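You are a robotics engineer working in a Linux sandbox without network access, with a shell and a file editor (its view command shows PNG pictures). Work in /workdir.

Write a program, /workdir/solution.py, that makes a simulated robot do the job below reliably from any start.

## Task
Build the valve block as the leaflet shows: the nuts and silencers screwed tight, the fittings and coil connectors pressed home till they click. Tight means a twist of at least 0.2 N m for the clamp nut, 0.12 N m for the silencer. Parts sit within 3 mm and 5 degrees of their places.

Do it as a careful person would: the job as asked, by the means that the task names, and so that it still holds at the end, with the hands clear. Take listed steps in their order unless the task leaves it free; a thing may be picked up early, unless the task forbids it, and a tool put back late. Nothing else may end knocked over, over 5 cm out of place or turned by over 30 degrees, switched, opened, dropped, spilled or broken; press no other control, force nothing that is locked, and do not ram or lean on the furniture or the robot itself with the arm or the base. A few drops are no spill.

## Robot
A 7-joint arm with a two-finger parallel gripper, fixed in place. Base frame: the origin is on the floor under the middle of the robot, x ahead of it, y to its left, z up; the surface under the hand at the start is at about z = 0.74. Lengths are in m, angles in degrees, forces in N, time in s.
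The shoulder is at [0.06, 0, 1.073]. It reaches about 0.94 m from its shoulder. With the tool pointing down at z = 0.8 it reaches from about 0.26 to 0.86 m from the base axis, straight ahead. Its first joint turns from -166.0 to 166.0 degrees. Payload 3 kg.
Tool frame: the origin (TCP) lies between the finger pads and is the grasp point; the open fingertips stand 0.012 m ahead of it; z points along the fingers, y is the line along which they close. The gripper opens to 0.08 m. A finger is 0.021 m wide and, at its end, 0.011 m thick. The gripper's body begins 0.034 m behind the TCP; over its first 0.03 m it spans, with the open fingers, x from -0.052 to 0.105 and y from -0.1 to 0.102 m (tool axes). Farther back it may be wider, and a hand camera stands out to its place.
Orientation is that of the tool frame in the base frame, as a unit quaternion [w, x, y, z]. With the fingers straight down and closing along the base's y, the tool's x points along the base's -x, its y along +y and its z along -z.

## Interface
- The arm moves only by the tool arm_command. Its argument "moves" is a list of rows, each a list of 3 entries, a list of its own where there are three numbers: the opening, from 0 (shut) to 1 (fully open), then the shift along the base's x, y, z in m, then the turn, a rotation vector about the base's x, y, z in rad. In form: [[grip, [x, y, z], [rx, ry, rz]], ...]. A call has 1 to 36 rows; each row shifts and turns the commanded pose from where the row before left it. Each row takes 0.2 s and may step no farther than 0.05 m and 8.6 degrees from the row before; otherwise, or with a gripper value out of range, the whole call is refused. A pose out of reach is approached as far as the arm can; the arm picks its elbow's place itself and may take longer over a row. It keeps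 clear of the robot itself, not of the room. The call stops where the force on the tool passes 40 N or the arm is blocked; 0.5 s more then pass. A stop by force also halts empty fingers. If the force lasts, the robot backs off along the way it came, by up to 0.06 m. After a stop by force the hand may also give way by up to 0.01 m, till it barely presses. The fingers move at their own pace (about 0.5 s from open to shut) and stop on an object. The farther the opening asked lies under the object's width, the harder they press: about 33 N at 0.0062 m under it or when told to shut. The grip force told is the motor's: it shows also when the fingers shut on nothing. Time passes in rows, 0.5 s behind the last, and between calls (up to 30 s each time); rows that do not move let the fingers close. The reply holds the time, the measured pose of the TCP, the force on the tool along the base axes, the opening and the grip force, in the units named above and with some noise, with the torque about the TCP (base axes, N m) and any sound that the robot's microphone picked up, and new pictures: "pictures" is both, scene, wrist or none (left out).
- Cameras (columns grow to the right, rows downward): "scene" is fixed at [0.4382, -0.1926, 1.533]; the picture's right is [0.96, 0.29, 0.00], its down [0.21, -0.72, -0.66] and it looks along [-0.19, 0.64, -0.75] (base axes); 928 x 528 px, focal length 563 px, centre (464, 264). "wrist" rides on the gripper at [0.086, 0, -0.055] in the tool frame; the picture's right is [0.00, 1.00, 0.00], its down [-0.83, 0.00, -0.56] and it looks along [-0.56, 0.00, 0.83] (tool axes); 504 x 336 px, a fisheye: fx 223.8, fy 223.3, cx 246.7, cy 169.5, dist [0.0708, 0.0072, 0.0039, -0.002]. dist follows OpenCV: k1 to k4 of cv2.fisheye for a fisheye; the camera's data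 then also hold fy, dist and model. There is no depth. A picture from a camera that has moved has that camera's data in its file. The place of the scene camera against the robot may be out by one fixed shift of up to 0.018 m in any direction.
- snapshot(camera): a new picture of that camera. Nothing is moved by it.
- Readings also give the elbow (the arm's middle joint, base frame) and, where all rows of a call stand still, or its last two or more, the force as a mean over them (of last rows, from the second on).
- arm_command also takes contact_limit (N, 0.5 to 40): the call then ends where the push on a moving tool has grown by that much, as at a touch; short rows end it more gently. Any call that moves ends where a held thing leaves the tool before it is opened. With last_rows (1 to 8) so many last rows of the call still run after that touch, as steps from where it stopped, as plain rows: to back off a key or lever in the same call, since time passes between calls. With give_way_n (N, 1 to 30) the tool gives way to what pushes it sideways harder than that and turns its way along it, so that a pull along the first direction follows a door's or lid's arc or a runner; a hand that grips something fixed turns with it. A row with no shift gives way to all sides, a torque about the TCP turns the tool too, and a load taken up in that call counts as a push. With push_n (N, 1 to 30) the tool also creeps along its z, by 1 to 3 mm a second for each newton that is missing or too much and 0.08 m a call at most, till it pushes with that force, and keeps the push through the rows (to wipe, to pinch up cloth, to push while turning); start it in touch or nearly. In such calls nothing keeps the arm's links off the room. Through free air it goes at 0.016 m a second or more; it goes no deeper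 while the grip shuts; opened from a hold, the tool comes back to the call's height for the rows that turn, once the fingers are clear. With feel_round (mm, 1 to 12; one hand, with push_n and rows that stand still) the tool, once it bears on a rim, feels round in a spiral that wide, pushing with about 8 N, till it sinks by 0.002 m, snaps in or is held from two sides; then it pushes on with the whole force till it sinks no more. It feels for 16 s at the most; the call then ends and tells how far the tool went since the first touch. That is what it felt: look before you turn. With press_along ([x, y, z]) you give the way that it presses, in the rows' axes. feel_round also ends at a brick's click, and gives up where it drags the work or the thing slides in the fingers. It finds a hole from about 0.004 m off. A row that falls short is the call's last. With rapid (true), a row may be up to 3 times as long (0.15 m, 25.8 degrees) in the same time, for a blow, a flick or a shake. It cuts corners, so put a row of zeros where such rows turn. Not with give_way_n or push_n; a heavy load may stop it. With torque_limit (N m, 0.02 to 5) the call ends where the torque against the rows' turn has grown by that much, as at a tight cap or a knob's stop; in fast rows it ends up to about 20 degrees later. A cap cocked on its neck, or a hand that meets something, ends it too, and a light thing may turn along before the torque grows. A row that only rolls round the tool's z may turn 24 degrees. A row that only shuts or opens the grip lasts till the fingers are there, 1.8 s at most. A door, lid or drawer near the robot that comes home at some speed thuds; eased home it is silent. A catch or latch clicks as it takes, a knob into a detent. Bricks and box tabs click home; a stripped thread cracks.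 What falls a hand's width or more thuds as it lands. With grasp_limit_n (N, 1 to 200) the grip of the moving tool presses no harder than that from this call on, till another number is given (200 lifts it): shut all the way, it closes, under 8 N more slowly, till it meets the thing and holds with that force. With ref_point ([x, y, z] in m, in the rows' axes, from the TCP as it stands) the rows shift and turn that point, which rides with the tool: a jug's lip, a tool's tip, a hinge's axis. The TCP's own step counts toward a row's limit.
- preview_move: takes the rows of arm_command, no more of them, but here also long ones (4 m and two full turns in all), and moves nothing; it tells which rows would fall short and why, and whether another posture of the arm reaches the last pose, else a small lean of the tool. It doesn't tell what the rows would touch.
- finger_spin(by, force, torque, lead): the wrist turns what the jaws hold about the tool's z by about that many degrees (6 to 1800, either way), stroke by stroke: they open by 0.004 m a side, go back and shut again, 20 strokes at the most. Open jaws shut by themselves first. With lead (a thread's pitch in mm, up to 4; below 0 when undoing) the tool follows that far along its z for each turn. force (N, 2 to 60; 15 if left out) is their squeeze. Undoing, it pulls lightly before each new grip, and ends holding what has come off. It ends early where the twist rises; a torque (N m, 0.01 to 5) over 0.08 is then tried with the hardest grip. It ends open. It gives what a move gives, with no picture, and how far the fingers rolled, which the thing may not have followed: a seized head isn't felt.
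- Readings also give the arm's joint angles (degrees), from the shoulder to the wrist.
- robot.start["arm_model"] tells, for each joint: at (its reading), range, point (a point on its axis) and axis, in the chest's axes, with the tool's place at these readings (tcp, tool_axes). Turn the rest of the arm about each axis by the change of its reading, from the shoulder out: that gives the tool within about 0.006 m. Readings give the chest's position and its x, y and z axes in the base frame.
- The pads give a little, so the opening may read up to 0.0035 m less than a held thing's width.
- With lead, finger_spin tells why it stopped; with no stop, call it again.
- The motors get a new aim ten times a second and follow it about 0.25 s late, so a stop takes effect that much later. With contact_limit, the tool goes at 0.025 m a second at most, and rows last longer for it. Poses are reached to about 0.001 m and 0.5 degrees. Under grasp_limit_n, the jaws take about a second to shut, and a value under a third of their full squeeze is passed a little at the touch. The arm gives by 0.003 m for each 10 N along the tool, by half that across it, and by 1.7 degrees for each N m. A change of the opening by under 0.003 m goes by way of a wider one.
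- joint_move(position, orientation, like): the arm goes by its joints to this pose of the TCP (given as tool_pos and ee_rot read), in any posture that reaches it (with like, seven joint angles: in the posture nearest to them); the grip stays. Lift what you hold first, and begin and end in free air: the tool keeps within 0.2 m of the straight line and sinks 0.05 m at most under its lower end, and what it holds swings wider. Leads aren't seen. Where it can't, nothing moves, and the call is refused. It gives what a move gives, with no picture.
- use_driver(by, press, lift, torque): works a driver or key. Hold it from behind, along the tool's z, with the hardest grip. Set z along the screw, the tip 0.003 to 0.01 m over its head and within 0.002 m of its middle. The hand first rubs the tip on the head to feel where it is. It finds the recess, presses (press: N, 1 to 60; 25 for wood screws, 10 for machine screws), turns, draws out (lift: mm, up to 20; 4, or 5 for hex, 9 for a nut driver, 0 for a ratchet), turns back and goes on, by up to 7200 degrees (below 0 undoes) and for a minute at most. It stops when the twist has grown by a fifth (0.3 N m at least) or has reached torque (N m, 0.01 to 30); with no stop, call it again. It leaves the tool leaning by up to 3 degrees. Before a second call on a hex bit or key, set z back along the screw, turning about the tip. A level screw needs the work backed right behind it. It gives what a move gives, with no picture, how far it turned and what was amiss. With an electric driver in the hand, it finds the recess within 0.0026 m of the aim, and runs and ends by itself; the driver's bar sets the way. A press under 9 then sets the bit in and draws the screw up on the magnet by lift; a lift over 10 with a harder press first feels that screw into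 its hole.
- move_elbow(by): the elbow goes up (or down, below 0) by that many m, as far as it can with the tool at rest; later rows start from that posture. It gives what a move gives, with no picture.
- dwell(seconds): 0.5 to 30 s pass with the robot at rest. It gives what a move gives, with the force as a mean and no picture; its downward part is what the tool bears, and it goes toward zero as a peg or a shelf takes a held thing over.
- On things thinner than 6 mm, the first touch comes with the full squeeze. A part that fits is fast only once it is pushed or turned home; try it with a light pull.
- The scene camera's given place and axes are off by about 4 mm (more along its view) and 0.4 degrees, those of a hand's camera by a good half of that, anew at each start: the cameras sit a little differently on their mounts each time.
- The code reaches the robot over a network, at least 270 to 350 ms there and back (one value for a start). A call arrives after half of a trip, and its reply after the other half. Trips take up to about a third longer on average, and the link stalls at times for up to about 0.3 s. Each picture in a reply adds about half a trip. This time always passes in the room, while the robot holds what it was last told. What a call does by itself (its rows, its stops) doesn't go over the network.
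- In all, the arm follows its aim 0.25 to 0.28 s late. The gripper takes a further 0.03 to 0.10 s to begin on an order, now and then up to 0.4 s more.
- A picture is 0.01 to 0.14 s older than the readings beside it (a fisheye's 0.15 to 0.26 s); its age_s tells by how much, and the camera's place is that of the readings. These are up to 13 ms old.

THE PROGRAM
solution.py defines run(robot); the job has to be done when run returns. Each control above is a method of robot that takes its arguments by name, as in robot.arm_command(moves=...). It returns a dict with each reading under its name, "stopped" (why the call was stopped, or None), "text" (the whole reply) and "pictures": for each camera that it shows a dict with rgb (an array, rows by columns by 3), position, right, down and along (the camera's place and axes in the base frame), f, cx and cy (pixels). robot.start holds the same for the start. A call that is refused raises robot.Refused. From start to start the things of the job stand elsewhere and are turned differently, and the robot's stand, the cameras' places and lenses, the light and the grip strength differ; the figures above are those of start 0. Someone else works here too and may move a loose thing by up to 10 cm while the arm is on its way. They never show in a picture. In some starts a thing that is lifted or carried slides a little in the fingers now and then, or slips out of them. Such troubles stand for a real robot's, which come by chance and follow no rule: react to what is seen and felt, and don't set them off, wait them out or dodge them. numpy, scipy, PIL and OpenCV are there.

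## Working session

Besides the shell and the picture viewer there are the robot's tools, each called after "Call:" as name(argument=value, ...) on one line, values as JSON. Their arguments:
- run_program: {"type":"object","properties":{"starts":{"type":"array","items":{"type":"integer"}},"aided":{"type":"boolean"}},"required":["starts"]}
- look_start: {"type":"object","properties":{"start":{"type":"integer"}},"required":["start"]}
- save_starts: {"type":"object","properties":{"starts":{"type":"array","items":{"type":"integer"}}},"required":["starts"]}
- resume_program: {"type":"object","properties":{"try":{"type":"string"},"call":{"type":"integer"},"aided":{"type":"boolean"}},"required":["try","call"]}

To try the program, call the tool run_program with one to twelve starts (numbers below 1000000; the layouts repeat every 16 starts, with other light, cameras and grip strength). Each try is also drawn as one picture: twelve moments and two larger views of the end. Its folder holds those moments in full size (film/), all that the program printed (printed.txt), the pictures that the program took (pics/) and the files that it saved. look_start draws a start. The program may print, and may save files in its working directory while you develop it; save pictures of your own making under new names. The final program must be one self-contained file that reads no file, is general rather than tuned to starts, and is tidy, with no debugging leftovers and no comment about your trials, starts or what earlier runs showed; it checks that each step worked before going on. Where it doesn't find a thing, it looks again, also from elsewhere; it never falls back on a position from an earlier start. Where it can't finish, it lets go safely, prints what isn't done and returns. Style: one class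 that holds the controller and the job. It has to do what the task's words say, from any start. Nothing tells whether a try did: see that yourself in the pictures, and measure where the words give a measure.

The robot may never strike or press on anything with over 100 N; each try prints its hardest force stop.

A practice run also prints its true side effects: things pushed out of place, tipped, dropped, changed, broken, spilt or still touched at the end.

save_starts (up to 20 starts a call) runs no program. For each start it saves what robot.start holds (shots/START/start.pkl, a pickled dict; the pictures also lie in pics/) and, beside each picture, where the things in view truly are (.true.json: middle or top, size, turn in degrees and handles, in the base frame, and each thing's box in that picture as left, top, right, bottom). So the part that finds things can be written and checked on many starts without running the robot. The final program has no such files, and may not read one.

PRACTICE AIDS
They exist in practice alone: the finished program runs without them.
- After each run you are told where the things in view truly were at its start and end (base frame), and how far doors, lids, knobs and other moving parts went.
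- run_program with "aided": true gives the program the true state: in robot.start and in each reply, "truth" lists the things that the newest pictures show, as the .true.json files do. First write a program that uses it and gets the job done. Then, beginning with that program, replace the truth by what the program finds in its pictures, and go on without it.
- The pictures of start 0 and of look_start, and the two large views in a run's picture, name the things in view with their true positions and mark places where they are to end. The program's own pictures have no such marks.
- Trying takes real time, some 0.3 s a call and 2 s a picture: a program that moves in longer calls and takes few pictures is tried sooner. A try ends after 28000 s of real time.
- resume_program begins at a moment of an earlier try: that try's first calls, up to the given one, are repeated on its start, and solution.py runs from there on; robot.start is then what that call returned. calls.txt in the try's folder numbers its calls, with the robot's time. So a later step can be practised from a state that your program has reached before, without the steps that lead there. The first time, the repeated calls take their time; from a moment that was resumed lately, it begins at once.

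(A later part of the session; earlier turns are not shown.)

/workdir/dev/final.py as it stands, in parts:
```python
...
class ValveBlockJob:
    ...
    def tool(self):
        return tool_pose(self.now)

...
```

```bash
cd /workdir; grep -n -E '^>(screw|move)' -A1 runs/018_start2/log.txt | grep -E '>(screw|move)' | cut -c1-90; awk '/^>screw seat nut/{c++} c==1' runs/018_start2/log.txt | grep -v dwell | grep -v '>twist' | cut -c1-200 | head -90
```

```text
80:>move plan silencer cost 0.9 seats True w24/40 at [155.2 212.6 26.0] lean 0v yaw -231.3
131:>screw seat silencer 121
242:>move plan silencer cost 1.1 seats True w24/40 at [174.5 148.4 26.0] lean 0v yaw -206.
295:>screw seat silencer -121
406:>move plan fitting cost 1.2 seats True w14/30 at [274.1 157.5 26.5] lean 0v yaw -250.5
464:>move plan fitting cost 1.3 seats True w14/30 at [214.0 152.0 26.5] lean 0v yaw -247.0
595:>move plan fitting cost 1.3 seats True w14/30 at [-16.4 222.9 26.5] lean 0v yaw -230.0
657:>move plan red valve cost 0.2 seats True w21/37 at [-144.6 197.6 40.6] lean 0v yaw -20
717:>move plan blue valve cost 0.4 seats True w21/37 at [-178.3 81.8 40.6] lean 0v yaw 83.
776:>move plan green valve cost 6.7 seats True w21/37 at [-313.6 219.6 43.0] lean 10v yaw 
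832:>move plan blanking block cost 17.2 seats False w22/38 at [-194.9 -2.4 23.1] lean 0v y
872:>move plan blanking block cost 1.5 seats True w56/72 at [-250.0 -1.8 22.1] lean 0v yaw
929:>move plan clamp bar cost 36.7 seats False w16/32 at [48.0 141.6 30.5] lean 40v yaw 10
976:>move plan clamp bar cost 4.4 seats True w16/32 at [211.8 148.8 16.6] lean 0v yaw -180
1041:>move plan nut cost 1.8 seats True w27/43 at [331.8 58.3 15.1] lean 0v yaw -202.3
1093:>screw seat nut -96
3452:>move plan nut cost 7.2 seats True w27/43 at [123.9 -102.5 17.5] lean 10v yaw -235.4
3504:>screw seat nut 96
6411:>move plan connector cost 1.7 seats True w22/38 at [-253.0 100.2 19.1] lean 0v yaw -1
6469:>move plan connector cost 1.7 seats True w22/38 at [31.4 199.9 19.1] lean 0v yaw -244
6525:>move plan connector cost 1.9 seats True w22/38 at [-74.7 225.3 19.1] lean 0v yaw 56.
>screw seat nut -96
 #506 828s arm_c 1x [0.0 0.0 2.5] r0 g34  -> [-95.0 8.3 116.0] lean 0v yaw -209.8 F[0.3 1.0 -0.3] Tz-0.02 w33.8 g0  
 #507 832s joint   -> [-95.7 10.2 115.8] lean 0v yaw -90.6 F[0.5 -0.4 0.6] Tz0.01 w33.8 g0  
 #508 833s arm_c 1x [0.0 0.0 0.0] r0 g39  -> [-95.7 10.2 115.9] lean 0v yaw -90.6 F[0.3 -0.4 0.0] Tz0.00 w38.9 g0  mean force: [-0.11, -0.2, 0.17]
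 #509 look
 >refit manifold [-0.0 0.0 0.0] lean 0^ yaw 0.0 
    settle q0.84 seen0.64 moved [0.1 -0.1 -0.0] [0.0 0.0 0.2]
 <refit True manifold [0.0 -0.0 0.0] lean 0^ yaw 0.0 cpu 0.1
 >check_seated seat nut -96 
    settle q0.71 seen1.83 moved [0.1 -0.8 -0.5] [-0.0 0.0 0.4]
 #510 836s arm_c 7x [-0.1 -0.3 -30.0] r0 g39 conta=4.0 -> [-96.1 10.7 84.5] lean 0v yaw -90.9 F[-0.3 -0.2 0.4] Tz-0.03 w38.9 g0  
 #511 837s arm_c 1x [0.0 0.0 0.0] r0 g0  -> [-96.0 10.7 84.6] lean 0v yaw -90.9 F[0.2 0.0 0.0] Tz-0.01 w26.7 g42  mean force: [0.14, 0.12, -0.06]
 #512 841s arm_c 15x [0.0 0.0 0.0] r240 g0 push_=3 torqu=0.13999999999999999 -> [-96.8 9.0 83.7] lean 0v yaw 29.0 F[-4.8 -0.8 2.5] Tz-0.06 w26.7 g42  
 #513 843s arm_c 1x [0.0 0.0 0.0] r0 g34  -> [-96.8 9.0 83.7] lean 0v yaw 28.8 F[-0.4 -0.3 0.6] Tz-0.01 w34.0 g0  mean force: [-0.16, 0.18, -0.17]
 #514 846s arm_c 11x [0.0 0.0 2.7] r240 g34  -> [-95.9 10.9 85.9] lean 0v yaw -90.2 F[0.3 1.2 0.3] Tz-0.02 w34.0 g0  
 #515 847s arm_c 1x [0.0 0.0 0.0] r0 g0  -> [-95.9 10.9 85.9] lean 0v yaw -90.7 F[-0.2 0.1 -0.7] Tz0.01 w26.8 g43  mean force: [0.24, -0.02, 0.12]
 #516 851s arm_c 15x [0.0 0.0 0.0] r240 g0 push_=3 torqu=0.13999999999999999 -> [-96.7 9.1 85.3] lean 0v yaw 29.4 F[-4.4 -0.3 0.4] Tz-0.06 w26.8 g42  
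 #517 852s arm_c 1x [0.0 0.0 0.0] r0 g34  -> [-96.8 9.0 85.3] lean 0v yaw 29.4 F[0.1 -0.1 -0.8] Tz0.02 w33.9 g0  mean force: [-0.02, -0.11, -0.35]
 #518 855s arm_c 11x [0.0 0.0 1.1] r240 g34  -> [-96.1 9.7 85.9] lean 0v yaw -90.7 F[-0.3 -0.6 -0.6] Tz-0.03 w33.9 g0  
 #519 857s arm_c 1x [0.0 0.0 0.0] r0 g0  -> [-95.8 9.9 85.7] lean 0v yaw -91.2 F[-0.1 0.1 0.2] Tz0.00 w26.6 g42  mean force: [-0.09, -0.03, 0.11]
 #520 860s arm_c 15x [0.0 0.0 0.0] r240 g0 push_=3 torqu=0.13999999999999999 -> [-96.1 9.5 85.0] lean 0v yaw 28.8 F[-2.2 -1.1 2.4] Tz0.01 w26.6 g42  
 #521 862s arm_c 1x [0.0 0.0 0.0] r0 g34  -> [-95.8 9.7 84.3] lean 0v yaw 28.8 F[-0.1 -0.5 -0.2] Tz-0.01 w33.5 g0  mean force: [-0.03, -0.3, 1.16]
 #522 865s arm_c 11x [0.0 0.0 1.4] r240 g34  -> [-96.2 9.6 85.3] lean 0v yaw -90.5 F[-0.2 0.4 -0.9] Tz-0.02 w33.5 g0  
 #523 866s arm_c 1x [0.0 0.0 0.0] r0 g0  -> [-96.1 9.5 85.5] lean 0v yaw -90.7 F[0.0 -0.4 0.2] Tz-0.01 w26.9 g42  mean force: [-0.09, 0.21, -0.41]
 #524 870s arm_c 15x [0.0 0.0 0.0] r240 g0 push_=3 torqu=0.13999999999999999 -> [-95.8 9.8 84.9] lean 0v yaw 28.9 F[0.0 -1.3 3.1] Tz-0.03 w26.9 g42  
 #525 871s arm_c 1x [0.0 0.0 0.0] r0 g34  -> [-95.8 9.5 83.7] lean 0v yaw 29.2 F[-0.5 1.4 -0.2] Tz0.03 w34.0 g0  mean force: [-0.12, 0.24, 0.68]
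 #526 874s arm_c 11x [0.0 0.0 1.5] r240 g34  -> [-95.8 10.4 85.6] lean 0v yaw -90.0 F[-0.6 -0.6 0.7] Tz-0.02 w34.0 g0  
 #527 876s arm_c 1x [0.0 0.0 0.0] r0 g0  -> [-95.9 10.2 85.6] lean 0v yaw -90.5 F[0.0 -0.6 0.8] Tz0.02 w27.0 g42  mean force: [0.12, 0.06, 0.09]
 #528 880s arm_c 15x [0.0 0.0 0.0] r240 g0 push_=3 torqu=0.13999999999999999 -> [-96.3 9.3 84.7] lean 0v yaw 29.2 F[-2.4 -0.1 1.6] Tz0.06 w27.0 g42  
 #529 881s arm_c 1x [0.0 0.0 0.0] r0 g34  -> [-95.8 9.9 84.7] lean 0v yaw 29.2 F[0.1 -0.1 -0.4] Tz0.00 w34.0 g0  mean force: [-0.74, -0.03, 0.32]
 #530 884s arm_c 11x [0.0 0.0 1.7] r240 g34  -> [-95.9 9.9 86.2] lean 0v yaw -90.2 F[0.4 -0.6 0.2] Tz-0.04 w34.0 g0  
 #531 885s arm_c 1x [0.0 0.0 0.0] r0 g0  -> [-95.9 9.9 86.3] lean 0v yaw -90.5 F[0.8 -0.2 0.1] Tz-0.01 w26.4 g42  mean force: [0.22, -0.15, 0.08]
 #532 889s arm_c 15x [0.0 0.0 0.0] r240 g0 push_=3 torqu=0.13999999999999999 -> [-96.0 9.7 85.7] lean 0v yaw 29.0 F[-0.3 -0.5 2.7] Tz0.02 w26.4 g42  
 #533 890s arm_c 1x [0.0 0.0 0.0] r0 g34  -> [-95.9 9.6 85.6] lean 0v yaw 29.4 F[0.4 0.1 -0.4] Tz0.02 w33.5 g0  mean force: [-0.26, 0.1, 0.82]
 #534 893s arm_c 11x [0.0 0.0 0.7] r240 g34  -> [-95.8 9.0 86.3] lean 0v yaw -90.3 F[0.1 0.2 -0.2] Tz-0.01 w33.5 g0  
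 #535 894s arm_c 1x [0.0 0.0 0.0] r0 g0  -> [-96.1 9.1 86.3] lean 0v yaw -90.5 F[-0.3 0.7 0.3] Tz-0.01 w26.5 g42  mean force: [-0.31, 0.37, 0.09]
 #536 898s arm_c 15x [0.0 0.0 0.0] r240 g0 push_=3 torqu=0.13999999999999999 -> [-95.6 9.8 85.6] lean 0v yaw 28.8 F[-0.9 -1.0 2.6] Tz-0.01 w26.5 g42  
 #537 899s arm_c 1x [0.0 0.0 0.0] r0 g34  -> [-95.5 9.6 84.6] lean 0v yaw 29.3 F[-0.2 0.2 0.0] Tz0.01 w33.4 g0  mean force: [-0.3, 0.04, 1.19]
 #538 902s arm_c 11x [0.0 0.0 0.8] r240 g34  -> [-95.1 9.5 85.8] lean 0v yaw -89.7 F[0.8 0.3 1.1] Tz-0.01 w33.4 g0  
 #539 903s arm_c 1x [0.0 0.0 0.0] r0 g0  -> [-95.7 9.5 85.9] lean 0v yaw -90.1 F[-2.3 2.0 -0.6] Tz0.03 w27.0 g41  mean force: [-1.44, 1.74, 0.31]
 #540 907s arm_c 15x [0.0 0.0 0.0] r240 g0 push_=3 torqu=0.13999999999999999 -> [-95.5 9.6 85.1] lean 0v yaw 29.6 F[-0.7 3.0 3.0] Tz0.04 w27.0 g42  
 #541 909s arm_c 1x [0.0 0.0 0.0] r0 g34  -> [-95.5 9.6 85.1] lean 0v yaw 29.4 F[-0.4 0.2 0.5] Tz-0.01 w33.9 g0  mean force: [0.23, 0.24, 0.02]
 #542 912s arm_c 11x [0.0 0.0 1.3] r240 g34  -> [-95.0 9.7 85.4] lean 0v yaw -90.5 F[-0.2 -0.2 0.8] Tz0.02 w33.9 g0  
 #543 913s arm_c 1x [0.0 0.0 0.0] r0 g0  -> [-95.5 9.6 85.5] lean 0v yaw -91.1 F[-1.1 1.7 -0.2] Tz0.01 w26.9 g41  mean force: [-0.64, 0.83, 0.12]
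 #544 917s arm_c 15x [0.0 0.0 0.0] r240 g0 push_=3 torqu=0.13999999999999999 -> [-95.6 9.6 84.6] lean 0v yaw 29.3 F[-0.7 1.0 0.0] Tz-0.09 w26.9 g42 STOP stopped in row 15: the torque grew by the amo 
 <twist -0.072 cpu 0.0
 #550 925s arm_c 1x [0.0 0.0 0.0] r0 g34  -> [-95.6 9.6 84.6] lean 0v yaw 29.5 F[0.4 0.4 -0.6] Tz0.01 w33.9 g0  mean force: [-0.18, -0.02, 0.12]
 #551 928s arm_c 11x [0.0 0.5 0.9] r240 g34  -> [-95.1 9.2 86.4] lean 0v yaw -90.3 F[-0.9 0.0 -0.7] Tz0.01 w33.9 g0  
 #552 929s arm_c 1x [0.0 0.0 0.0] r0 g0  -> [-95.6 9.2 86.3] lean 0v yaw -90.7 F[-0.3 0.3 1.7] Tz0.01 w26.3 g42  mean force: [-0.44, -0.08, 0.49]
 #553 930s arm_c 15x [0.0 0.0 0.0] r240 g0 push_=3 torqu=0.13999999999999999 -> [-95.6 9.4 86.3] lean 0v yaw -92.9 F[-0.4 -0.2 -0.1] Tz-0.03 w26.2 g42 STOP stopped in row 2: the torque grew by the amo
 <twist -0.052 cpu 0.0
 #559 938s arm_c 15x [0.0 0.0 0.0] r238 g0 push_=3 torqu=0.13999999999999999 -> [-95.6 9.5 86.3] lean 0v yaw -94.0 F[0.9 0.0 2.1] Tz-0.09 w26.6 g42 STOP stopped in row 2: the torque grew by the amou 
 <twist -0.062 cpu 0.0
 #565 945s arm_c 15x [0.0 0.0 0.0] r237 g0 push_=3 torqu=0.13999999999999999 -> [-95.5 9.6 86.1] lean 0v yaw -97.3 F[1.2 1.5 0.0] Tz0.02 w26.2 g42 STOP stopped in row 2: the torque grew by the amou 
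 <twist -0.018 cpu 0.0
 #571 953s arm_c 15x [0.0 0.0 0.0] r234 g0 push_=3 torqu=0.13999999999999999 -> [-95.5 9.7 86.0] lean 0v yaw -101.9 F[-0.5 -0.1 0.6] Tz0.22 w26.1 g42 STOP stopped in row 2: the torque grew by the amou
 <twist 0.024 cpu 0.0
 #577 960s arm_c 15x [0.0 0.0 0.0] r229 g0 push_=3 torqu=0.13999999999999999 -> [-95.4 9.8 86.0] lean 0v yaw -104.4 F[0.2 0.2 -0.2] Tz0.02 w26.1 g42 STOP stopped in row 2: the torque grew by the amou 
 <twist -0.070 cpu 0.0
 #583 968s arm_c 15x [0.0 0.0 0.0] r227 g0 push_=3 torqu=0.13999999999999999 -> [-95.4 9.9 86.0] lean 0v yaw -107.0 F[0.6 -0.1 -0.9] Tz-0.20 w26.1 g41 STOP stopped in row 2: the torque grew by the amo
 <twist -0.052 cpu 0.0
 #589 976s arm_c 15x [0.0 0.0 0.0] r224 g0 push_=3 torqu=0.13999999999999999 -> [-95.4 9.9 86.0] lean 0v yaw -108.3 F[1.2 -0.4 0.0] Tz-0.17 w26.1 g42 STOP stopped in row 2: the torque grew by the amou
 <twist -0.022 cpu 0.0
 #595 983s arm_c 14x [0.0 0.0 0.0] r223 g0 push_=3 torqu=0.13999999999999999 -> [-95.3 9.9 86.0] lean 0v yaw -109.7 F[0.7 -1.2 1.0] Tz-0.18 w26.1 g42 STOP stopped in row 2: the torque grew by the amou
 <twist -0.030 cpu 0.0
 #601 990s arm_c 14x [0.0 0.0 0.0] r221 g0 push_=3 torqu=0.13999999999999999 -> [-95.3 9.9 86.0] lean 0v yaw -110.3 F[0.9 0.3 -0.2] Tz-0.09 w26.1 g42 STOP stopped in row 2: the torque grew by the amou
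 <twist -0.066 cpu 0.0
 #607 998s arm_c 14x [0.0 0.0 0.0] r221 g0 push_=3 torqu=0.13999999999999999 -> [-95.2 10.0 86.0] lean 0v yaw -112.0 F[0.8 0.2 0.2] Tz-0.13 w26.1 g41 STOP stopped in row 2: the torque grew by the amou
 <twist -0.050 cpu 0.0
 #613 1006s arm_c 14x [0.0 0.0 0.0] r219 g0 push_=3 torqu=0.13999999999999999 -> [-95.2 10.0 86.0] lean 0v yaw -113.8 F[1.4 -0.7 -0.5] Tz-0.23 w26.1 g42 STOP stopped in row 2: the torque grew by the a
 <twist -0.044 cpu 0.0
 #619 1013s arm_c 14x [0.0 0.0 0.0] r217 g0 push_=3 torqu=0.13999999999999999 -> [-95.2 10.0 86.2] lean 0v yaw -115.1 F[0.5 1.0 0.3] Tz-0.22 w26.1 g42 STOP stopped in row 2: the torque grew by the amo
 <twist -0.064 cpu 0.0
 #625 1020s arm_c 14x [0.0 0.0 0.0] r216 g0 push_=3 torqu=0.13999999999999999 -> [-95.2 10.0 86.2] lean 0v yaw -115.4 F[0.3 1.1 0.5] Tz-0.10 w26.1 g42 STOP stopped in row 2: the torque grew by the amo
 <twist -0.090 cpu 0.0
 #631 1028s arm_c 14x [0.0 0.0 0.0] r216 g0 push_=3 torqu=0.13999999999999999 -> [-95.2 10.0 86.2] lean 0v yaw -116.8 F[-1.8 0.4 -0.1] Tz-0.19 w26.1 g42 STOP stopped in row 2: the torque grew by the a
 <twist -0.070 cpu 0.0
 #637 1036s arm_c 14x [0.0 0.0 0.0] r214 g0 push_=3 torqu=0.13999999999999999 -> [-95.1 10.1 86.2] lean 0v yaw -117.5 F[-0.1 -1.1 -0.4] Tz-0.32 w26.1 g42 STOP stopped in row 2: the torque grew by the 
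 <twist -0.024 cpu 0.0
 #643 1043s arm_c 14x [0.0 0.0 0.0] r214 g0 push_=3 torqu=0.13999999999999999 -> [-95.2 10.0 86.2] lean 0v yaw -119.2 F[-0.8 -0.1 1.0] Tz-0.35 w26.1 g42 STOP stopped in row 2: the torque grew by the a
 <twist -0.102 cpu 0.0
 #649 1050s arm_c 14x [0.0 0.0 0.0] r212 g0 push_=3 torqu=0.13999999999999999 -> [-95.1 9.9 86.2] lean 0v yaw -120.7 F[-0.7 -0.4 0.0] Tz-0.40 w26.1 g42 STOP stopped in row 2: the torque grew by the am
 <twist -0.052 cpu 0.0
 #655 1058s arm_c 14x [0.0 0.0 0.0] r211 g0 push_=3 torqu=0.13999999999999999 -> [-95.1 9.9 86.1] lean 0v yaw -121.3 F[0.5 0.6 0.2] Tz-0.07 w26.1 g42 STOP stopped in row 2: the torque grew by the amou
 <twist -0.010 cpu 0.0
 #661 1066s arm_c 14x [0.0 0.0 0.0] r210 g0 push_=3 torqu=0.13999999999999999 -> [-95.1 9.9 86.1] lean 0v yaw -122.9 F[-0.5 -2.2 0.8] Tz-0.38 w26.1 g42 STOP stopped in row 2: the torque grew by the am
 <twist -0.034 cpu 0.0
 #667 1073s arm_c 14x [0.0 0.0 0.0] r208 g0 push_=3 torqu=0.13999999999999999 -> [-95.1 9.9 86.1] lean 0v yaw -123.8 F[-1.1 -0.5 0.0] Tz-0.24 w26.1 g42 STOP stopped in row 2: the torque grew by the am
 <twist -0.094 cpu 0.0
 #673 1080s arm_c 13x [0.0 0.0 0.0] r207 g0 push_=3 torqu=0.13999999999999999 -> [-95.1 10.0 86.1] lean 0v yaw -124.8 F[-0.3 0.8 0.0] Tz-0.11 w26.1 g42 STOP stopped in row 2: the torque grew by the am
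```

```bash
cd /workdir; cat > dev/short.sh <<'EOF'
sed -E 's/ lean ([0-9]+)[v^] yaw/ l\1 y/g; s/stopped in row/row/; s/: the torque grew.*/ TQ/; s/: the force on the tool.*/ TOUCH/; s/ +mean force: / mF/; s/\[0.0 0.0 0.0\] //; s/0.13999999999999999/.14/; s/arm_c //' | cut -c1-${1:-170}
EOF
sed -n 3395,3451p runs/018_start2/log.txt | sh dev/short.sh; echo ....; sed -n 196,241p runs/018_start2/log.txt | sh dev/short.sh
```

```text
 >twist
  #2240 3070s dwell  secon=0.5 -> [-98.0 7.7 83.0] l0 y 29.6 F[-0.9 2.1 1.3] Tz0.42 w26.9 g41 mF[-2.11, 2.77, 0.28]
  #2241 3071s dwell  secon=0.5 -> [-97.9 7.8 83.0] l0 y 29.4 F[-3.0 2.6 0.2] Tz0.06 w26.9 g42 mF[-1.78, 3.05, 0.39]
  #2242 3072s dwell  secon=0.5 -> [-97.9 7.8 83.0] l0 y 29.3 F[-1.9 3.6 0.4] Tz0.11 w26.9 g42 mF[-2.42, 3.32, 0.71]
  #2243 3074s dwell  secon=0.5 -> [-97.9 7.8 83.0] l0 y 29.2 F[-2.3 2.8 -0.1] Tz0.12 w26.9 g42 mF[-2.3, 3.35, 0.48]
  #2244 3075s dwell  secon=0.5 -> [-97.9 7.8 83.0] l0 y 29.2 F[-1.0 4.7 0.0] Tz0.03 w26.9 g42 mF[-2.05, 3.4, 0.49]
 <twist 0.148 cpu 0.0
 #2245 3076s 1x r0 g34  -> [-97.8 7.7 83.0] l0 y 29.2 F[-0.2 0.1 0.7] Tz-0.01 w33.6 g0 mF[-0.66, 0.82, 0.04]
 #2246 3079s 11x [2.8 0.8 2.5] r240 g34  -> [-96.3 10.1 84.9] l0 y -90.5 F[0.4 -0.2 -0.8] Tz-0.01 w33.6 g0  
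 #2247 3080s 1x r0 g0  -> [-95.6 10.2 84.9] l0 y -91.1 F[0.8 -0.6 0.5] Tz0.22 w26.8 g42 mF[0.57, -0.6, 0.09]
 #2248 3081s 15x r240 g0 push_=3 torqu=.14 -> [-95.6 10.4 84.8] l0 y -92.1 F[-0.9 -0.2 0.4] Tz-0.22 w26.8 g42 STOP row 2 TQ
 >twist
  #2249 3083s dwell  secon=0.5 -> [-95.6 10.4 84.8] l0 y -91.8 F[0.2 -0.2 0.5] Tz-0.06 w26.8 g42 mF[0.37, 0.26, -0.15]
  #2250 3084s dwell  secon=0.5 -> [-95.6 10.4 84.8] l0 y -91.6 F[-1.4 0.7 0.0] Tz-0.10 w26.8 g42 mF[0.02, 0.3, -0.1]
  #2251 3085s dwell  secon=0.5 -> [-95.6 10.4 84.8] l0 y -91.7 F[0.4 1.6 -0.1] Tz-0.25 w26.8 g42 mF[0.22, 0.37, 0.14]
  #2252 3086s dwell  secon=0.5 -> [-95.6 10.4 84.8] l0 y -91.7 F[-0.6 -0.8 0.8] Tz-0.21 w26.8 g42 mF[0.36, 0.14, 0.14]
  #2253 3088s dwell  secon=0.5 -> [-95.6 10.4 84.8] l0 y -91.5 F[-0.8 -0.5 1.6] Tz-0.26 w26.8 g42 mF[0.33, 0.09, -0.27]
 <twist -0.176 cpu 0.0
 #2254 3089s 15x r239 g0 push_=3 torqu=.14 -> [-95.5 10.4 84.7] l0 y -93.6 F[-0.9 -0.3 0.3] Tz-0.26 w26.3 g43 STOP row 2 TQ
 >twist
  #2255 3090s dwell  secon=0.5 -> [-95.5 10.4 84.7] l0 y -93.4 F[1.2 -0.7 -0.2] Tz0.09 w26.3 g42 mF[1.09, -0.55, 0.36]
  #2256 3091s dwell  secon=0.5 -> [-95.5 10.4 84.7] l0 y -93.3 F[0.5 -1.0 -0.3] Tz-0.15 w26.3 g42 mF[0.76, -1.2, 0.36]
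  #2257 3093s dwell  secon=0.5 -> [-95.5 10.4 84.7] l0 y -93.3 F[1.8 -0.4 -0.4] Tz0.19 w26.3 g42 mF[0.75, -1.17, 0.27]
  #2258 3094s dwell  secon=0.5 -> [-95.5 10.4 84.7] l0 y -93.3 F[-1.0 -1.0 -1.0] Tz-0.10 w26.3 g42 mF[0.95, -0.99, 0.16]
  #2259 3095s dwell  secon=0.5 -> [-95.5 10.4 84.7] l0 y -93.3 F[1.9 -0.8 0.0] Tz0.07 w26.3 g42 mF[0.73, -0.79, 0.11]
 <twist 0.020 cpu 0.0
 #2260 3096s 15x r238 g0 push_=3 torqu=.14 -> [-95.4 10.5 84.6] l0 y -97.7 F[0.9 -0.9 -0.7] Tz-0.16 w26.2 g42 STOP row 2 TQ
 >twist
  #2261 3098s dwell  secon=0.5 -> [-95.4 10.5 84.6] l0 y -97.3 F[0.9 0.7 -0.6] Tz0.14 w26.2 g42 mF[0.0, 0.29, 0.25]
  #2262 3099s dwell  secon=0.5 -> [-95.4 10.5 84.6] l0 y -97.1 F[-0.3 -0.5 0.2] Tz0.11 w26.2 g42 mF[-0.22, 0.37, 0.06]
  #2263 3100s dwell  secon=0.5 -> [-95.4 10.5 84.6] l0 y -97.1 F[0.8 0.3 -1.0] Tz0.04 w26.2 g42 mF[-0.17, 0.33, 0.18]
  #2264 3102s dwell  secon=0.5 -> [-95.4 10.5 84.6] l0 y -97.1 F[-1.3 0.4 0.0] Tz-0.25 w26.2 g42 mF[-0.49, 0.22, -0.05]
  #2265 3103s dwell  secon=0.5 -> [-95.4 10.5 84.6] l0 y -97.1 F[0.0 -1.1 0.5] Tz-0.27 w26.2 g42 mF[-0.01, 0.11, 0.09]
 <twist -0.046 cpu 0.0
 #2266 3104s 15x r234 g0 push_=3 torqu=.14 -> [-95.3 10.7 84.5] l0 y -99.3 F[-3.1 -0.7 4.4] Tz-0.38 w26.3 g42 STOP row 2 TQ
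 >twist
  #2267 3105s dwell  secon=0.5 -> [-95.3 10.7 84.5] l0 y -99.1 F[1.0 0.6 -0.2] Tz0.02 w26.2 g42 mF[-0.57, 0.77, 0.26]
  #2268 3106s dwell  secon=0.5 -> [-95.3 10.7 84.5] l0 y -99.0 F[-0.2 0.2 -0.1] Tz-0.01 w26.2 g42 mF[-0.55, 0.56, -0.01]
  #2269 3108s dwell  secon=0.5 -> [-95.3 10.7 84.5] l0 y -99.0 F[-0.7 1.8 0.8] Tz0.19 w26.2 g42 mF[-0.25, 0.82, -0.05]
  #2270 3109s dwell  secon=0.5 -> [-95.3 10.7 84.5] l0 y -99.0 F[-0.3 1.8 0.4] Tz0.19 w26.2 g42 mF[-0.81, 0.77, 0.08]
  #2271 3110s dwell  secon=0.5 -> [-95.4 10.6 84.5] l0 y -99.0 F[0.0 0.3 0.5] Tz0.11 w26.2 g42 mF[-0.48, 0.27, 0.56]
 <twist 0.100 cpu 0.0
 #2272 3112s 5x r12 g0  -> [-94.8 11.9 84.7] l0 y -109.9 F[4.8 -2.0 0.2] Tz0.63 w26.5 g42  
 >twist
  #2273 3114s dwell  secon=0.5 -> [-94.8 11.9 84.7] l0 y -110.5 F[3.8 -2.4 -0.6] Tz0.42 w26.5 g42 mF[3.08, -2.79, 0.65]
  #2274 3115s dwell  secon=0.5 -> [-94.8 11.9 84.7] l0 y -110.6 F[4.0 -1.2 -0.4] Tz0.35 w26.5 g42 mF[3.16, -2.82, 0.75]
  #2275 3116s dwell  secon=0.5 -> [-94.7 11.8 84.7] l0 y -110.6 F[2.6 -4.1 1.3] Tz0.24 w26.5 g42 mF[3.11, -2.83, 0.76]
  #2276 3117s dwell  secon=0.5 -> [-94.7 11.8 84.7] l0 y -110.7 F[4.3 -3.1 -0.5] Tz0.25 w26.5 g42 mF[3.14, -2.75, 0.91]
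  #2277 3119s dwell  secon=0.5 -> [-94.7 11.8 84.7] l0 y -110.7 F[3.5 -0.7 0.6] Tz0.25 w26.5 g42 mF[3.05, -3.08, 1.26]
 <twist 0.302 cpu 0.0
 >let_go
  #2278 3121s 1x r0 g34  -> [-94.8 11.7 84.7] l0 y -110.6 F[-0.6 1.1 -0.4] Tz0.00 w33.3 g0 mF[0.04, -0.08, 0.02]
  #2279 3122s 5x [0.0 0.0 25.0] r0 g34  -> [-96.6 10.6 109.6] l0 y -110.6 F[0.1 0.0 0.5] Tz-0.02 w33.3 g0  
>choose
 >plan nut [124.9 -103.8 0.1] l0 y -205.4
 <plan plan nut cost 7.2 seats True w27/43 at [123.9 -102.5 17.5] l10 y -235.4 cpu 1.4
<choose plan nut cost 7.2 seats True w27/43 at [123.9 -102.5 17.5] l10 y -235.4 cpu 1.4
....
  #100 184s dwell  secon=0.5 -> [122.9 -27.7 51.5] l2 y 63.9 F[0.4 0.6 -0.3] Tz0.01 w23.2 g42 mF[-0.11, 0.32, -0.05]
  #101 185s dwell  secon=0.5 -> [122.9 -27.7 51.5] l2 y 63.9 F[-0.7 0.3 0.2] Tz-0.01 w23.2 g42 mF[0.31, 0.34, 0.08]
  #102 187s dwell  secon=0.5 -> [122.9 -27.7 51.5] l2 y 63.9 F[0.4 1.3 0.2] Tz0.03 w23.2 g42 mF[-0.12, 0.61, 0.33]
 <twist 0.010 cpu 0.0
 #103 188s 1x r0 g31  -> [122.9 -27.7 51.5] l2 y 63.9 F[0.3 -0.6 0.3] Tz-0.01 w31.3 g0 mF[0.18, 0.25, -0.25]
 #104 190s 6x [-2.4 -0.1 1.5] r122 g31  -> [121.1 -28.7 53.1] l2 y -173.1 F[-0.2 0.2 -0.5] Tz-0.02 w31.3 g0  
 #105 191s 1x r0 g0  -> [121.5 -29.4 52.8] l2 y -173.8 F[-1.2 -2.1 0.2] Tz-0.01 w23.2 g42 mF[-0.43, -0.68, 0.31]
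 #106 193s 8x r124 g0 push_=3 torqu=0.092 -> [122.0 -28.7 52.6] l2 y -244.9 F[0.3 1.4 0.7] Tz0.01 w23.0 g42 STOP row 6 TQ
 >twist
  #107 194s dwell  secon=0.5 -> [122.0 -28.7 52.6] l2 y -244.9 F[0.6 0.0 1.0] Tz0.07 w23.0 g42 mF[0.78, -0.23, 0.61]
  #108 196s dwell  secon=0.5 -> [122.0 -28.7 52.6] l2 y -244.9 F[-0.5 0.4 1.0] Tz0.07 w23.0 g42 mF[0.47, -0.46, 0.98]
  #109 197s dwell  secon=0.5 -> [122.0 -28.7 52.6] l2 y -244.9 F[-0.5 0.2 0.9] Tz0.06 w23.0 g42 mF[0.49, -0.13, 0.97]
  #110 198s dwell  secon=0.5 -> [122.0 -28.7 52.6] l2 y -244.9 F[0.0 0.1 0.8] Tz0.07 w23.0 g42 mF[0.36, -0.45, 0.7]
  #111 199s dwell  secon=0.5 -> [122.0 -28.7 52.6] l2 y -244.9 F[0.5 0.4 0.7] Tz0.09 w23.0 g42 mF[0.38, -0.18, 0.82]
 <twist 0.072 cpu 0.0
 #112 201s 4x r10 g0  -> [122.2 -28.7 52.6] l2 y -255.0 F[-0.1 -0.8 0.8] Tz0.18 w23.0 g42  
 >twist
  #113 202s dwell  secon=0.5 -> [122.2 -28.7 52.6] l2 y -255.0 F[0.6 -0.9 0.4] Tz0.17 w23.0 g42 mF[0.06, -0.38, -0.17]
  #114 204s dwell  secon=0.5 -> [122.2 -28.7 52.6] l2 y -255.0 F[-0.4 -0.4 0.8] Tz0.15 w23.0 g42 mF[0.44, -0.25, 0.32]
  #115 205s dwell  secon=0.5 -> [122.2 -28.7 52.6] l2 y -255.0 F[0.3 -0.7 0.0] Tz0.15 w23.0 g42 mF[0.6, -0.16, 0.12]
  #116 206s dwell  secon=0.5 -> [122.2 -28.7 52.6] l2 y -255.0 F[-0.7 -0.6 0.1] Tz0.10 w23.0 g43 mF[0.67, -0.46, -0.05]
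  #117 207s dwell  secon=0.5 -> [122.2 -28.7 52.6] l2 y -255.0 F[0.8 -0.1 0.0] Tz0.18 w23.0 g42 mF[0.83, -0.62, 0.1]
 <twist 0.150 cpu 0.0
 #118 209s 2x r4 g0  -> [122.3 -28.6 52.6] l2 y -259.1 F[0.7 0.5 0.5] Tz0.21 w23.0 g42  
 >twist
  #119 210s dwell  secon=0.5 -> [122.3 -28.6 52.6] l2 y -259.1 F[1.0 -0.1 0.3] Tz0.23 w23.0 g42 mF[0.06, -0.23, -0.03]
  #120 211s dwell  secon=0.5 -> [122.3 -28.6 52.6] l2 y -259.1 F[0.4 0.5 -0.5] Tz0.14 w23.0 g42 mF[0.35, -0.16, 0.0]
  #121 212s dwell  secon=0.5 -> [122.3 -28.6 52.6] l2 y -259.1 F[-0.7 -0.6 0.3] Tz0.14 w23.0 g42 mF[0.47, -0.3, 0.24]
  #122 214s dwell  secon=0.5 -> [122.3 -28.6 52.6] l2 y -259.1 F[1.1 -0.5 0.4] Tz0.11 w23.0 g42 mF[0.25, 0.01, 0.4]
  #123 215s dwell  secon=0.5 -> [122.3 -28.6 52.6] l2 y -259.1 F[0.3 -0.2 0.5] Tz0.13 w23.0 g42 mF[0.17, -0.19, 0.34]
 <twist 0.150 cpu 0.0
 #124 216s 2x r4 g0  -> [122.2 -28.4 52.6] l2 y -262.6 F[2.3 -1.6 0.8] Tz0.32 w23.0 g42  
 >twist
  #125 218s dwell  secon=0.5 -> [122.2 -28.4 52.6] l2 y -262.6 F[2.4 -0.4 0.6] Tz0.25 w23.0 g42 mF[2.32, -0.55, 0.97]
  #126 219s dwell  secon=0.5 -> [122.2 -28.4 52.6] l2 y -262.8 F[1.9 -0.5 0.6] Tz0.24 w23.0 g42 mF[2.55, -0.73, 0.93]
  #127 220s dwell  secon=0.5 -> [122.2 -28.4 52.6] l2 y -262.8 F[1.2 -0.4 0.0] Tz0.27 w23.0 g42 mF[2.17, -0.49, 0.77]
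  #128 222s dwell  secon=0.5 -> [122.2 -28.4 52.6] l2 y -262.9 F[1.4 -0.7 0.7] Tz0.27 w23.0 g42 mF[0.57, -0.54, 0.09]
  #129 223s dwell  secon=0.5 -> [122.2 -28.4 52.6] l2 y -262.9 F[0.7 -0.4 0.2] Tz0.34 w23.0 g42 mF[0.44, -0.19, 0.29]
 <twist 0.274 cpu 0.0
 >let_go
  #130 224s 1x r0 g31  -> [122.2 -28.4 52.6] l2 y -263.4 F[0.3 0.8 -0.7] Tz0.02 w31.0 g0 mF[0.1, 0.06, 0.09]
  #131 226s 5x [0.0 0.0 25.0] r0 g31  -> [121.7 -29.6 77.4] l2 y -263.4 F[0.7 -1.0 0.5] Tz-0.01 w31.0 g0  
>choose
 >plan silencer [174.5 148.4 0.0] l0 y -266.8
 <plan plan silencer cost 1.1 seats True w24/40 at [174.5 148.4 26.0] l0 y -206.8 cpu 0.3
<choose plan silencer cost 1.1 seats True w24/40 at [174.5 148.4 26.0] l0 y -206.8 cpu 0.3
```

```bash
cd /workdir; grep -n "def screw" -A32 dev/e2.py | head -70; grep -h -E "twist|Tz|torque" runs/015_start15/printed.txt | cut -c1-200 | tail -20
```

```text
## arm_command {} t: 10.2 | tool_pos: [0.7229, 0.2927, 0.7693] | force: [-0.1, 0.0, -0.7] | mean force: [-0.09, -0.01, -0.16] | torque: [-0.05, -0.02, 0.0] | width: 0.0233 | grasp_force: 28.1
## arm_command {'contact_limit': 4} t: 21.4 | tool_pos: [0.4727, 0.2498, 0.798] | force: [0.0, -0.1, 0.1] | torque: [-0.02, -0.03, 0.01] | width: 0.0233 | grasp_force: 27.8 | stopped in row 4: TOUCH
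## arm_command {'push_n': 4} t: 23.1 | tool_pos: [0.4727, 0.2498, 0.798] | force: [-3.9, -2.7, 4.2] | mean force: [-3.03, -1.55, 3.06] | torque: [-0.04, 0.04, -0.01] | width: 0.0233 | grasp_force: 27.
## arm_command {'push_n': 3, 'torque_limit': 0.1} t: 116.8 | tool_pos: [0.4727, 0.25, 0.7948] | force: [0.0, 1.7, -0.2] | torque: [-0.01, 0.04, 0.06] | width: 0.0236 | grasp_force: 27.2 | stopped in r
   roll 100 yaw 61.6 q7 -20.8 z 794.8 err [0.1 0.5 0. ] F [0.0, 1.7, -0.2] T [-0.01, 0.04, 0.06] w 0.0236 t 116.8 stopped in row 8: the torque grew by the amount asked; the commanded pose is now the m
```

```bash
cd /workdir; grep -h finger_spin runs/*/printed.txt | cut -c1-420 | head -14; echo; grep -l finger_spin runs/*/printed.txt; for r in runs/01[345]*; do echo $r $(wc -l < $r/calls.txt) $(tail -1 $r/calls.txt) $(stat -c %y $r/solution.py | cut -c12-19) $(stat -c %y $r/printed.txt | cut -c12-19); done
```

```text
## finger_spin {'by': 1080, 'lead': 1.0, 'torque': 0.16} | t: 30.6 | tool_pos: [0.1092, 0.2937, 0.9271] | force: [-0.1, -0.2, 0.3] | mean force: [-0.04, 0.34, -0.17] | torque: [0.03, -0.02, -0.02] | width: 0.0 | grasp_force: 17.6 | fingers rolled: 0.0 | strokes: 0 | stopped: the jaws are shut, and hold nothing
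## finger_spin {'by': 1080, 'lead': 1.0, 'torque': 0.16} | t: 33.0 | tool_pos: [0.1092, 0.2938, 0.9271] | force: [-0.3, 0.2, -0.1] | mean force: [0.02, 0.02, -0.1] | torque: [-0.02, 0.05, -0.02] | width: 0.0 | grasp_force: 17.6 | fingers rolled: 0.0 | strokes: 0 | stopped: the jaws are shut, and hold nothing
## finger_spin {'by': 1080, 'lead': 1.0, 'torque': 0.16} | t: 35.3 | tool_pos: [0.1092, 0.2938, 0.9271] | force: [0.4, -0.4, -0.5] | mean force: [-0.03, -0.08, 0.03] | torque: [0.0, 0.01, -0.02] | width: 0.0 | grasp_force: 17.4 | fingers rolled: 0.0 | strokes: 0 | stopped: the jaws are shut, and hold nothing
## finger_spin {'by': 1080, 'lead': 1.0, 'torque': 0.16} | t: 103.4 | tool_pos: [0.4008, 0.2503, 0.7938] | force: [0.3, 0.0, -0.2] | mean force: [-0.27, 0.34, 0.11] | torque: [-0.02, 0.02, 0.05] | width: 0.0376 | grasp_force: 0.1 | fingers rolled: 744.0 | strokes: 8
## finger_spin {'by': 1080, 'lead': 1.0, 'torque': 0.16} | t: 115.3 | tool_pos: [0.4019, 0.2503, 0.7945] | force: [1.3, -0.2, 2.1] | mean force: [-0.4, -0.29, 1.68] | torque: [0.12, -0.02, 0.01] | width: 0.0376 | grasp_force: 0.0 | fingers rolled: 2.0 | strokes: 2 | stopped: the twist at the wrist rose to the torque asked for
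## finger_spin {'by': 1800, 'lead': 1.0, 'torque': 0.25} t: 147.6 | tool_pos: [0.346, 0.4321, 0.8264] | force: [0.5, -0.8, 0.4] | mean force: [0.27, -0.14, -0.02] | torque: [-0.01, -0.01, -0.01] | width: 0.0418 | grasp_force: 0.0 | fingers rolled: 1140.0 | strokes: 7
## finger_spin {'by': 1800, 'lead': 1.0, 'torque': 0.25} t: 209.3 | tool_pos: [0.3454, 0.4317, 0.8236] | force: [0.8, -0.7, -0.1] | mean force: [-0.19, -0.49, -0.06] | torque: [0.0, 0.0, -0.02] | width: 0.0415 | grasp_force: 0.0 | fingers rolled: 900.0 | strokes: 6
## finger_spin {'by': 1800, 'lead': 1.0, 'torque': 0.25} t: 236.8 | tool_pos: [0.3453, 0.4314, 0.824] | force: [-0.5, 0.6, -0.3] | mean force: [-0.06, 0.19, 0.02] | torque: [0.02, 0.01, 0.01] | width: 0.0412 | grasp_force: 0.0 | fingers rolled: 159.0 | strokes: 3 | stopped: the twist at the wrist rose to the torque asked for
## finger_spin {'by': 1800, 'lead': 1.0, 'torque': 0.25} t: 268.7 | tool_pos: [0.3454, 0.432, 0.824] | force: [0.5, 0.4, -0.1] | mean force: [0.07, -0.15, 0.15] | torque: [-0.03, 0.02, -0.02] | width: 0.0417 | grasp_force: 0.1 | fingers rolled: 62.0 | strokes: 4 | stopped: the twist at the wrist rose to the torque asked for

runs/006_start1/printed.txt
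runs/008_start17/printed.txt
runs/014_start47/printed.txt
runs/013_start15 56 56 84.9 s snapshot 07:47:41 07:49:24
runs/013_start31 56 56 99.7 s snapshot 07:47:41 07:49:17
runs/014_start15 26 26 36.8 s snapshot 07:50:25 07:51:10
runs/014_start47 59 59 269.0 s snapshot 07:50:24 07:56:28
runs/014_start63 69 69 118.3 s snapshot 07:50:25 07:52:45
runs/014_start79 26 26 37.9 s snapshot 07:50:43 07:51:26
runs/014_start95 105 105 175.9 s snapshot 07:50:25 07:55:00
runs/015_start15 89 89 130.1 s snapshot 07:57:59 08:00:41
runs/015_start63 132 132 223.9 s snapshot 07:58:00 08:03:49
runs/015_start79 122 122 173.9 s arm_command 07:57:58 08:00:35
runs/015_start95 132 132 224.4 s snapshot 07:57:58 08:04:15
```

```bash
cd /workdir; for r in runs/015_start15 runs/015_start63 runs/015_start79 runs/015_start95; do echo $r; grep -h -E "^ +(roll|fine|step|tight)" $r/printed.txt | cut -c1-120 | tail -12; done; grep -n "def screw" -A28 runs/015_start15/solution.py | cut -c1-220
```

```text
runs/015_start15
   roll 100 yaw 61.6 q7 -20.8 z 794.8 err [0.1 0.5 0. ] F [0.0, 1.7, -0.2] T [-0.01, 0.04, 0.06] w 0.0236 t 116.8 stoppe
   roll 2 yaw 59.7 q7 -19.3 z 794.8 err [0.1 0.4 0. ] F [3.3, 3.4, 0.1] T [0.04, -0.02, 0.05] w 0.0236 t 118.3  
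   roll 2 yaw 58.2 q7 -18.0 z 794.8 err [0.1 0.4 0. ] F [0.9, 2.6, 1.2] T [0.02, 0.01, 0.08] w 0.0236 t 119.3  
   roll 2 yaw 56.1 q7 -16.3 z 794.8 err [0.1 0.4 0. ] F [0.1, 3.4, 0.1] T [0.0, 0.03, 0.12] w 0.0236 t 120.3  
   roll 2 yaw 53.7 q7 -13.9 z 794.8 err [-0.1  0.4  0. ] F [0.5, 2.5, 0.2] T [0.1, 0.05, 0.11] w 0.0236 t 121.4  
   roll 2 yaw 51.8 q7 -12.4 z 794.8 err [-0.1  0.4  0. ] F [0.3, 3.0, -0.4] T [0.0, 0.0, 0.21] w 0.0236 t 122.4  
   roll 2 yaw 50.1 q7 -10.8 z 794.8 err [-0.1  0.4  0. ] F [0.5, -0.1, 0.9] T [0.01, -0.02, 0.15] w 0.0236 t 123.5  
   roll 2 yaw 48.2 q7 -9.3 z 794.8 err [-0.2  0.3  0. ] F [-2.1, 2.3, 0.0] T [-0.02, 0.04, 0.2] w 0.0236 t 124.5  
   roll 2 yaw 46.3 q7 -7.7 z 794.8 err [-0.3  0.3  0. ] F [-0.2, 2.7, 0.4] T [0.01, -0.04, 0.18] w 0.0236 t 125.5  
   roll 8 yaw 37.9 q7 -0.7 z 795.0 err [-0.5  0.2  0.2] F [0.2, 1.7, -0.3] T [0.01, -0.02, 0.19] w 0.0236 t 127.2  
   roll 8 yaw 30.3 q7 5.9 z 795.0 err [-0.7  0.3  0.2] F [-3.8, 2.2, 3.3] T [0.01, -0.05, 0.25] w 0.0236 t 128.5  
   roll 8 yaw 21.7 q7 13.3 z 794.9 err [-0.8  0.5  0.1] F [-2.6, 2.6, 0.8] T [-0.03, -0.02, 0.15] w 0.0235 t 129.8  
runs/015_start63
   roll 240 yaw -55.5 q7 87.2 z 823.6 err [-0.6  0.5 -0. ] F [0.1, -1.0, 0.3] T [0.03, 0.04, -0.09] w 0.0262 t 210.6 sto
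   roll 2 yaw -57.2 q7 88.7 z 823.5 err [-0.6  0.5 -0.1] F [0.1, -1.1, 0.1] T [0.03, 0.0, 0.14] w 0.0262 t 212.1  
   roll 2 yaw -59.3 q7 90.6 z 823.5 err [-0.6  0.5 -0.1] F [0.0, -1.0, -0.2] T [0.01, -0.04, 0.18] w 0.0262 t 213.1  
   roll 2 yaw -61.1 q7 92.2 z 823.5 err [-0.5  0.5 -0.1] F [0.1, 0.6, 0.3] T [-0.06, 0.01, 0.19] w 0.0262 t 214.2  
   roll 2 yaw -63.4 q7 94.2 z 823.5 err [-0.5  0.5 -0.1] F [-0.1, -0.8, 0.0] T [0.06, 0.03, 0.19] w 0.0262 t 215.2  
   roll 2 yaw -65.1 q7 95.8 z 823.5 err [-0.5  0.5 -0.1] F [0.2, -0.6, 0.6] T [0.02, -0.02, 0.15] w 0.0262 t 216.2  
   roll 2 yaw -67.2 q7 97.6 z 823.5 err [-0.5  0.5 -0.1] F [-0.1, -1.5, 0.5] T [-0.03, 0.04, 0.29] w 0.0262 t 217.3  
   roll 2 yaw -69.1 q7 99.3 z 823.5 err [-0.5  0.5 -0.1] F [0.5, -0.3, 0.0] T [-0.02, -0.02, 0.31] w 0.0262 t 218.3  
   roll 2 yaw -71.2 q7 101.2 z 823.5 err [-0.5  0.5 -0.1] F [-0.8, -0.1, 0.5] T [-0.01, -0.02, 0.29] w 0.0262 t 219.3  
   roll 8 yaw -78.7 q7 107.9 z 823.5 err [-0.5  0.5 -0.1] F [-0.4, -1.4, -0.4] T [0.09, 0.03, 0.42] w 0.0262 t 221.0  
   roll 8 yaw -86.7 q7 115.1 z 823.5 err [-0.4  0.7 -0.1] F [0.9, 1.0, 0.6] T [-0.11, -0.11, 0.45] w 0.0263 t 222.3  
   roll 8 yaw -94.8 q7 117.5 z 823.5 err [-0.3  0.4 -0.1] F [-1.8, 1.6, -0.5] T [0.06, 0.07, 0.41] w 0.0268 t 223.6  
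runs/015_start79
   roll 100 yaw -55.1 q7 73.0 z 781.0 err [ 0.6 -0.3 -0. ] F [-0.7, -1.2, -0.1] T [-0.01, 0.03, -0.02] w 0.0002 t 125.5 
   roll -100 yaw 45.9 q7 -17.1 z 793.2 err [-0.   0.2  0.2] F [0.2, -0.2, -0.2] T [-0.02, -0.05, 0.01] w 0.032 t 130.1  
   roll 100 yaw -55.0 q7 73.0 z 781.6 err [ 0.3 -0.1  0. ] F [-0.2, 0.0, -0.4] T [-0.01, -0.01, 0.01] w 0.0 t 134.0  
   roll -100 yaw 45.6 q7 -17.0 z 794.2 err [0.3 0.6 1.2] F [0.3, 0.6, 0.1] T [-0.01, -0.05, -0.02] w 0.0319 t 138.7  
   roll 100 yaw -55.0 q7 73.3 z 782.2 err [0.1 0.8 0. ] F [1.0, 0.6, 1.1] T [0.0, 0.0, 0.02] w 0.0 t 142.6  
   roll -100 yaw 45.6 q7 -16.7 z 792.6 err [-0.1  0.9 -0.4] F [-0.3, -0.1, -0.4] T [-0.03, -0.01, 0.04] w 0.032 t 147.2 
   roll 100 yaw -54.8 q7 73.0 z 781.4 err [0.1 0.2 0. ] F [-0.3, -0.3, -0.2] T [0.02, 0.0, 0.05] w 0.0 t 151.0  
   roll -100 yaw 45.6 q7 -16.6 z 793.6 err [0.6 0.4 0.6] F [-1.2, 0.0, 0.3] T [-0.01, 0.04, -0.02] w 0.0318 t 155.7  
   roll 100 yaw -55.0 q7 73.4 z 782.1 err [0.7 0.2 0. ] F [-0.3, -0.7, 0.3] T [-0.02, -0.03, 0.01] w 0.0002 t 159.6  
   roll -100 yaw 45.8 q7 -16.5 z 792.9 err [-0.2  0.9 -0.1] F [-1.2, -0.9, -0.3] T [0.0, -0.02, -0.03] w 0.032 t 164.2  
   roll 100 yaw -55.2 q7 73.5 z 781.8 err [-0.3  0.1 -0. ] F [-0.4, -0.8, -0.3] T [0.02, 0.03, 0.02] w 0.0 t 168.1  
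   roll -100 yaw 45.6 q7 -16.9 z 792.5 err [-0.1  0.  -0.5] F [-0.1, 0.0, 0.0] T [0.05, 0.01, -0.01] w 0.032 t 172.7  
runs/015_start95
   roll 240 yaw -55.5 q7 88.0 z 824.2 err [-1.2  0.5  0. ] F [-1.2, 0.1, 0.2] T [-0.05, -0.02, -0.05] w 0.026 t 210.5 st
   roll 2 yaw -56.8 q7 89.2 z 824.2 err [-1.2  0.5  0. ] F [-0.6, -0.9, 0.3] T [-0.02, 0.06, 0.11] w 0.0259 t 212.1  
   roll 2 yaw -58.9 q7 91.0 z 824.2 err [-1.1  0.6  0. ] F [1.2, 0.0, 0.3] T [-0.03, 0.0, 0.14] w 0.0259 t 213.2  
   roll 2 yaw -60.8 q7 92.7 z 824.2 err [-1.1  0.6  0. ] F [-3.0, -2.9, 1.1] T [0.04, -0.14, 0.23] w 0.0259 t 214.2  
   roll 2 yaw -62.9 q7 94.5 z 824.2 err [-1.1  0.6  0. ] F [-0.1, 0.6, 0.1] T [-0.08, 0.0, 0.18] w 0.0259 t 215.3  
   roll 2 yaw -64.7 q7 96.2 z 824.2 err [-1.   0.6  0. ] F [0.6, 0.6, 0.9] T [-0.04, 0.06, 0.26] w 0.0259 t 216.4  
   roll 2 yaw -66.9 q7 98.1 z 824.2 err [-1.   0.6  0. ] F [1.1, 0.3, -0.4] T [0.05, -0.09, 0.21] w 0.0259 t 217.5  
   roll 2 yaw -68.6 q7 99.6 z 824.2 err [-0.9  0.6  0. ] F [0.1, 2.5, 0.0] T [0.0, -0.07, 0.28] w 0.026 t 218.6  
   roll 2 yaw -70.8 q7 101.5 z 824.2 err [-0.8  0.4  0. ] F [-1.3, 3.5, 0.8] T [0.01, 0.08, 0.22] w 0.026 t 219.7  
   roll 8 yaw -78.6 q7 108.4 z 824.2 err [-0.7  0.2  0. ] F [1.5, 0.4, 0.0] T [-0.01, -0.09, 0.34] w 0.0265 t 221.5  
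   roll 8 yaw -86.8 q7 115.6 z 824.2 err [-0.5  0.1  0. ] F [-0.6, -0.2, -0.4] T [0.06, 0.04, 0.14] w 0.0269 t 222.8  
   roll 8 yaw -94.9 q7 118.9 z 824.2 err [-0.4  0.2  0. ] F [-0.6, -0.6, 0.1] T [0.02, -0.03, 0.13] w 0.0269 t 224.1  
```

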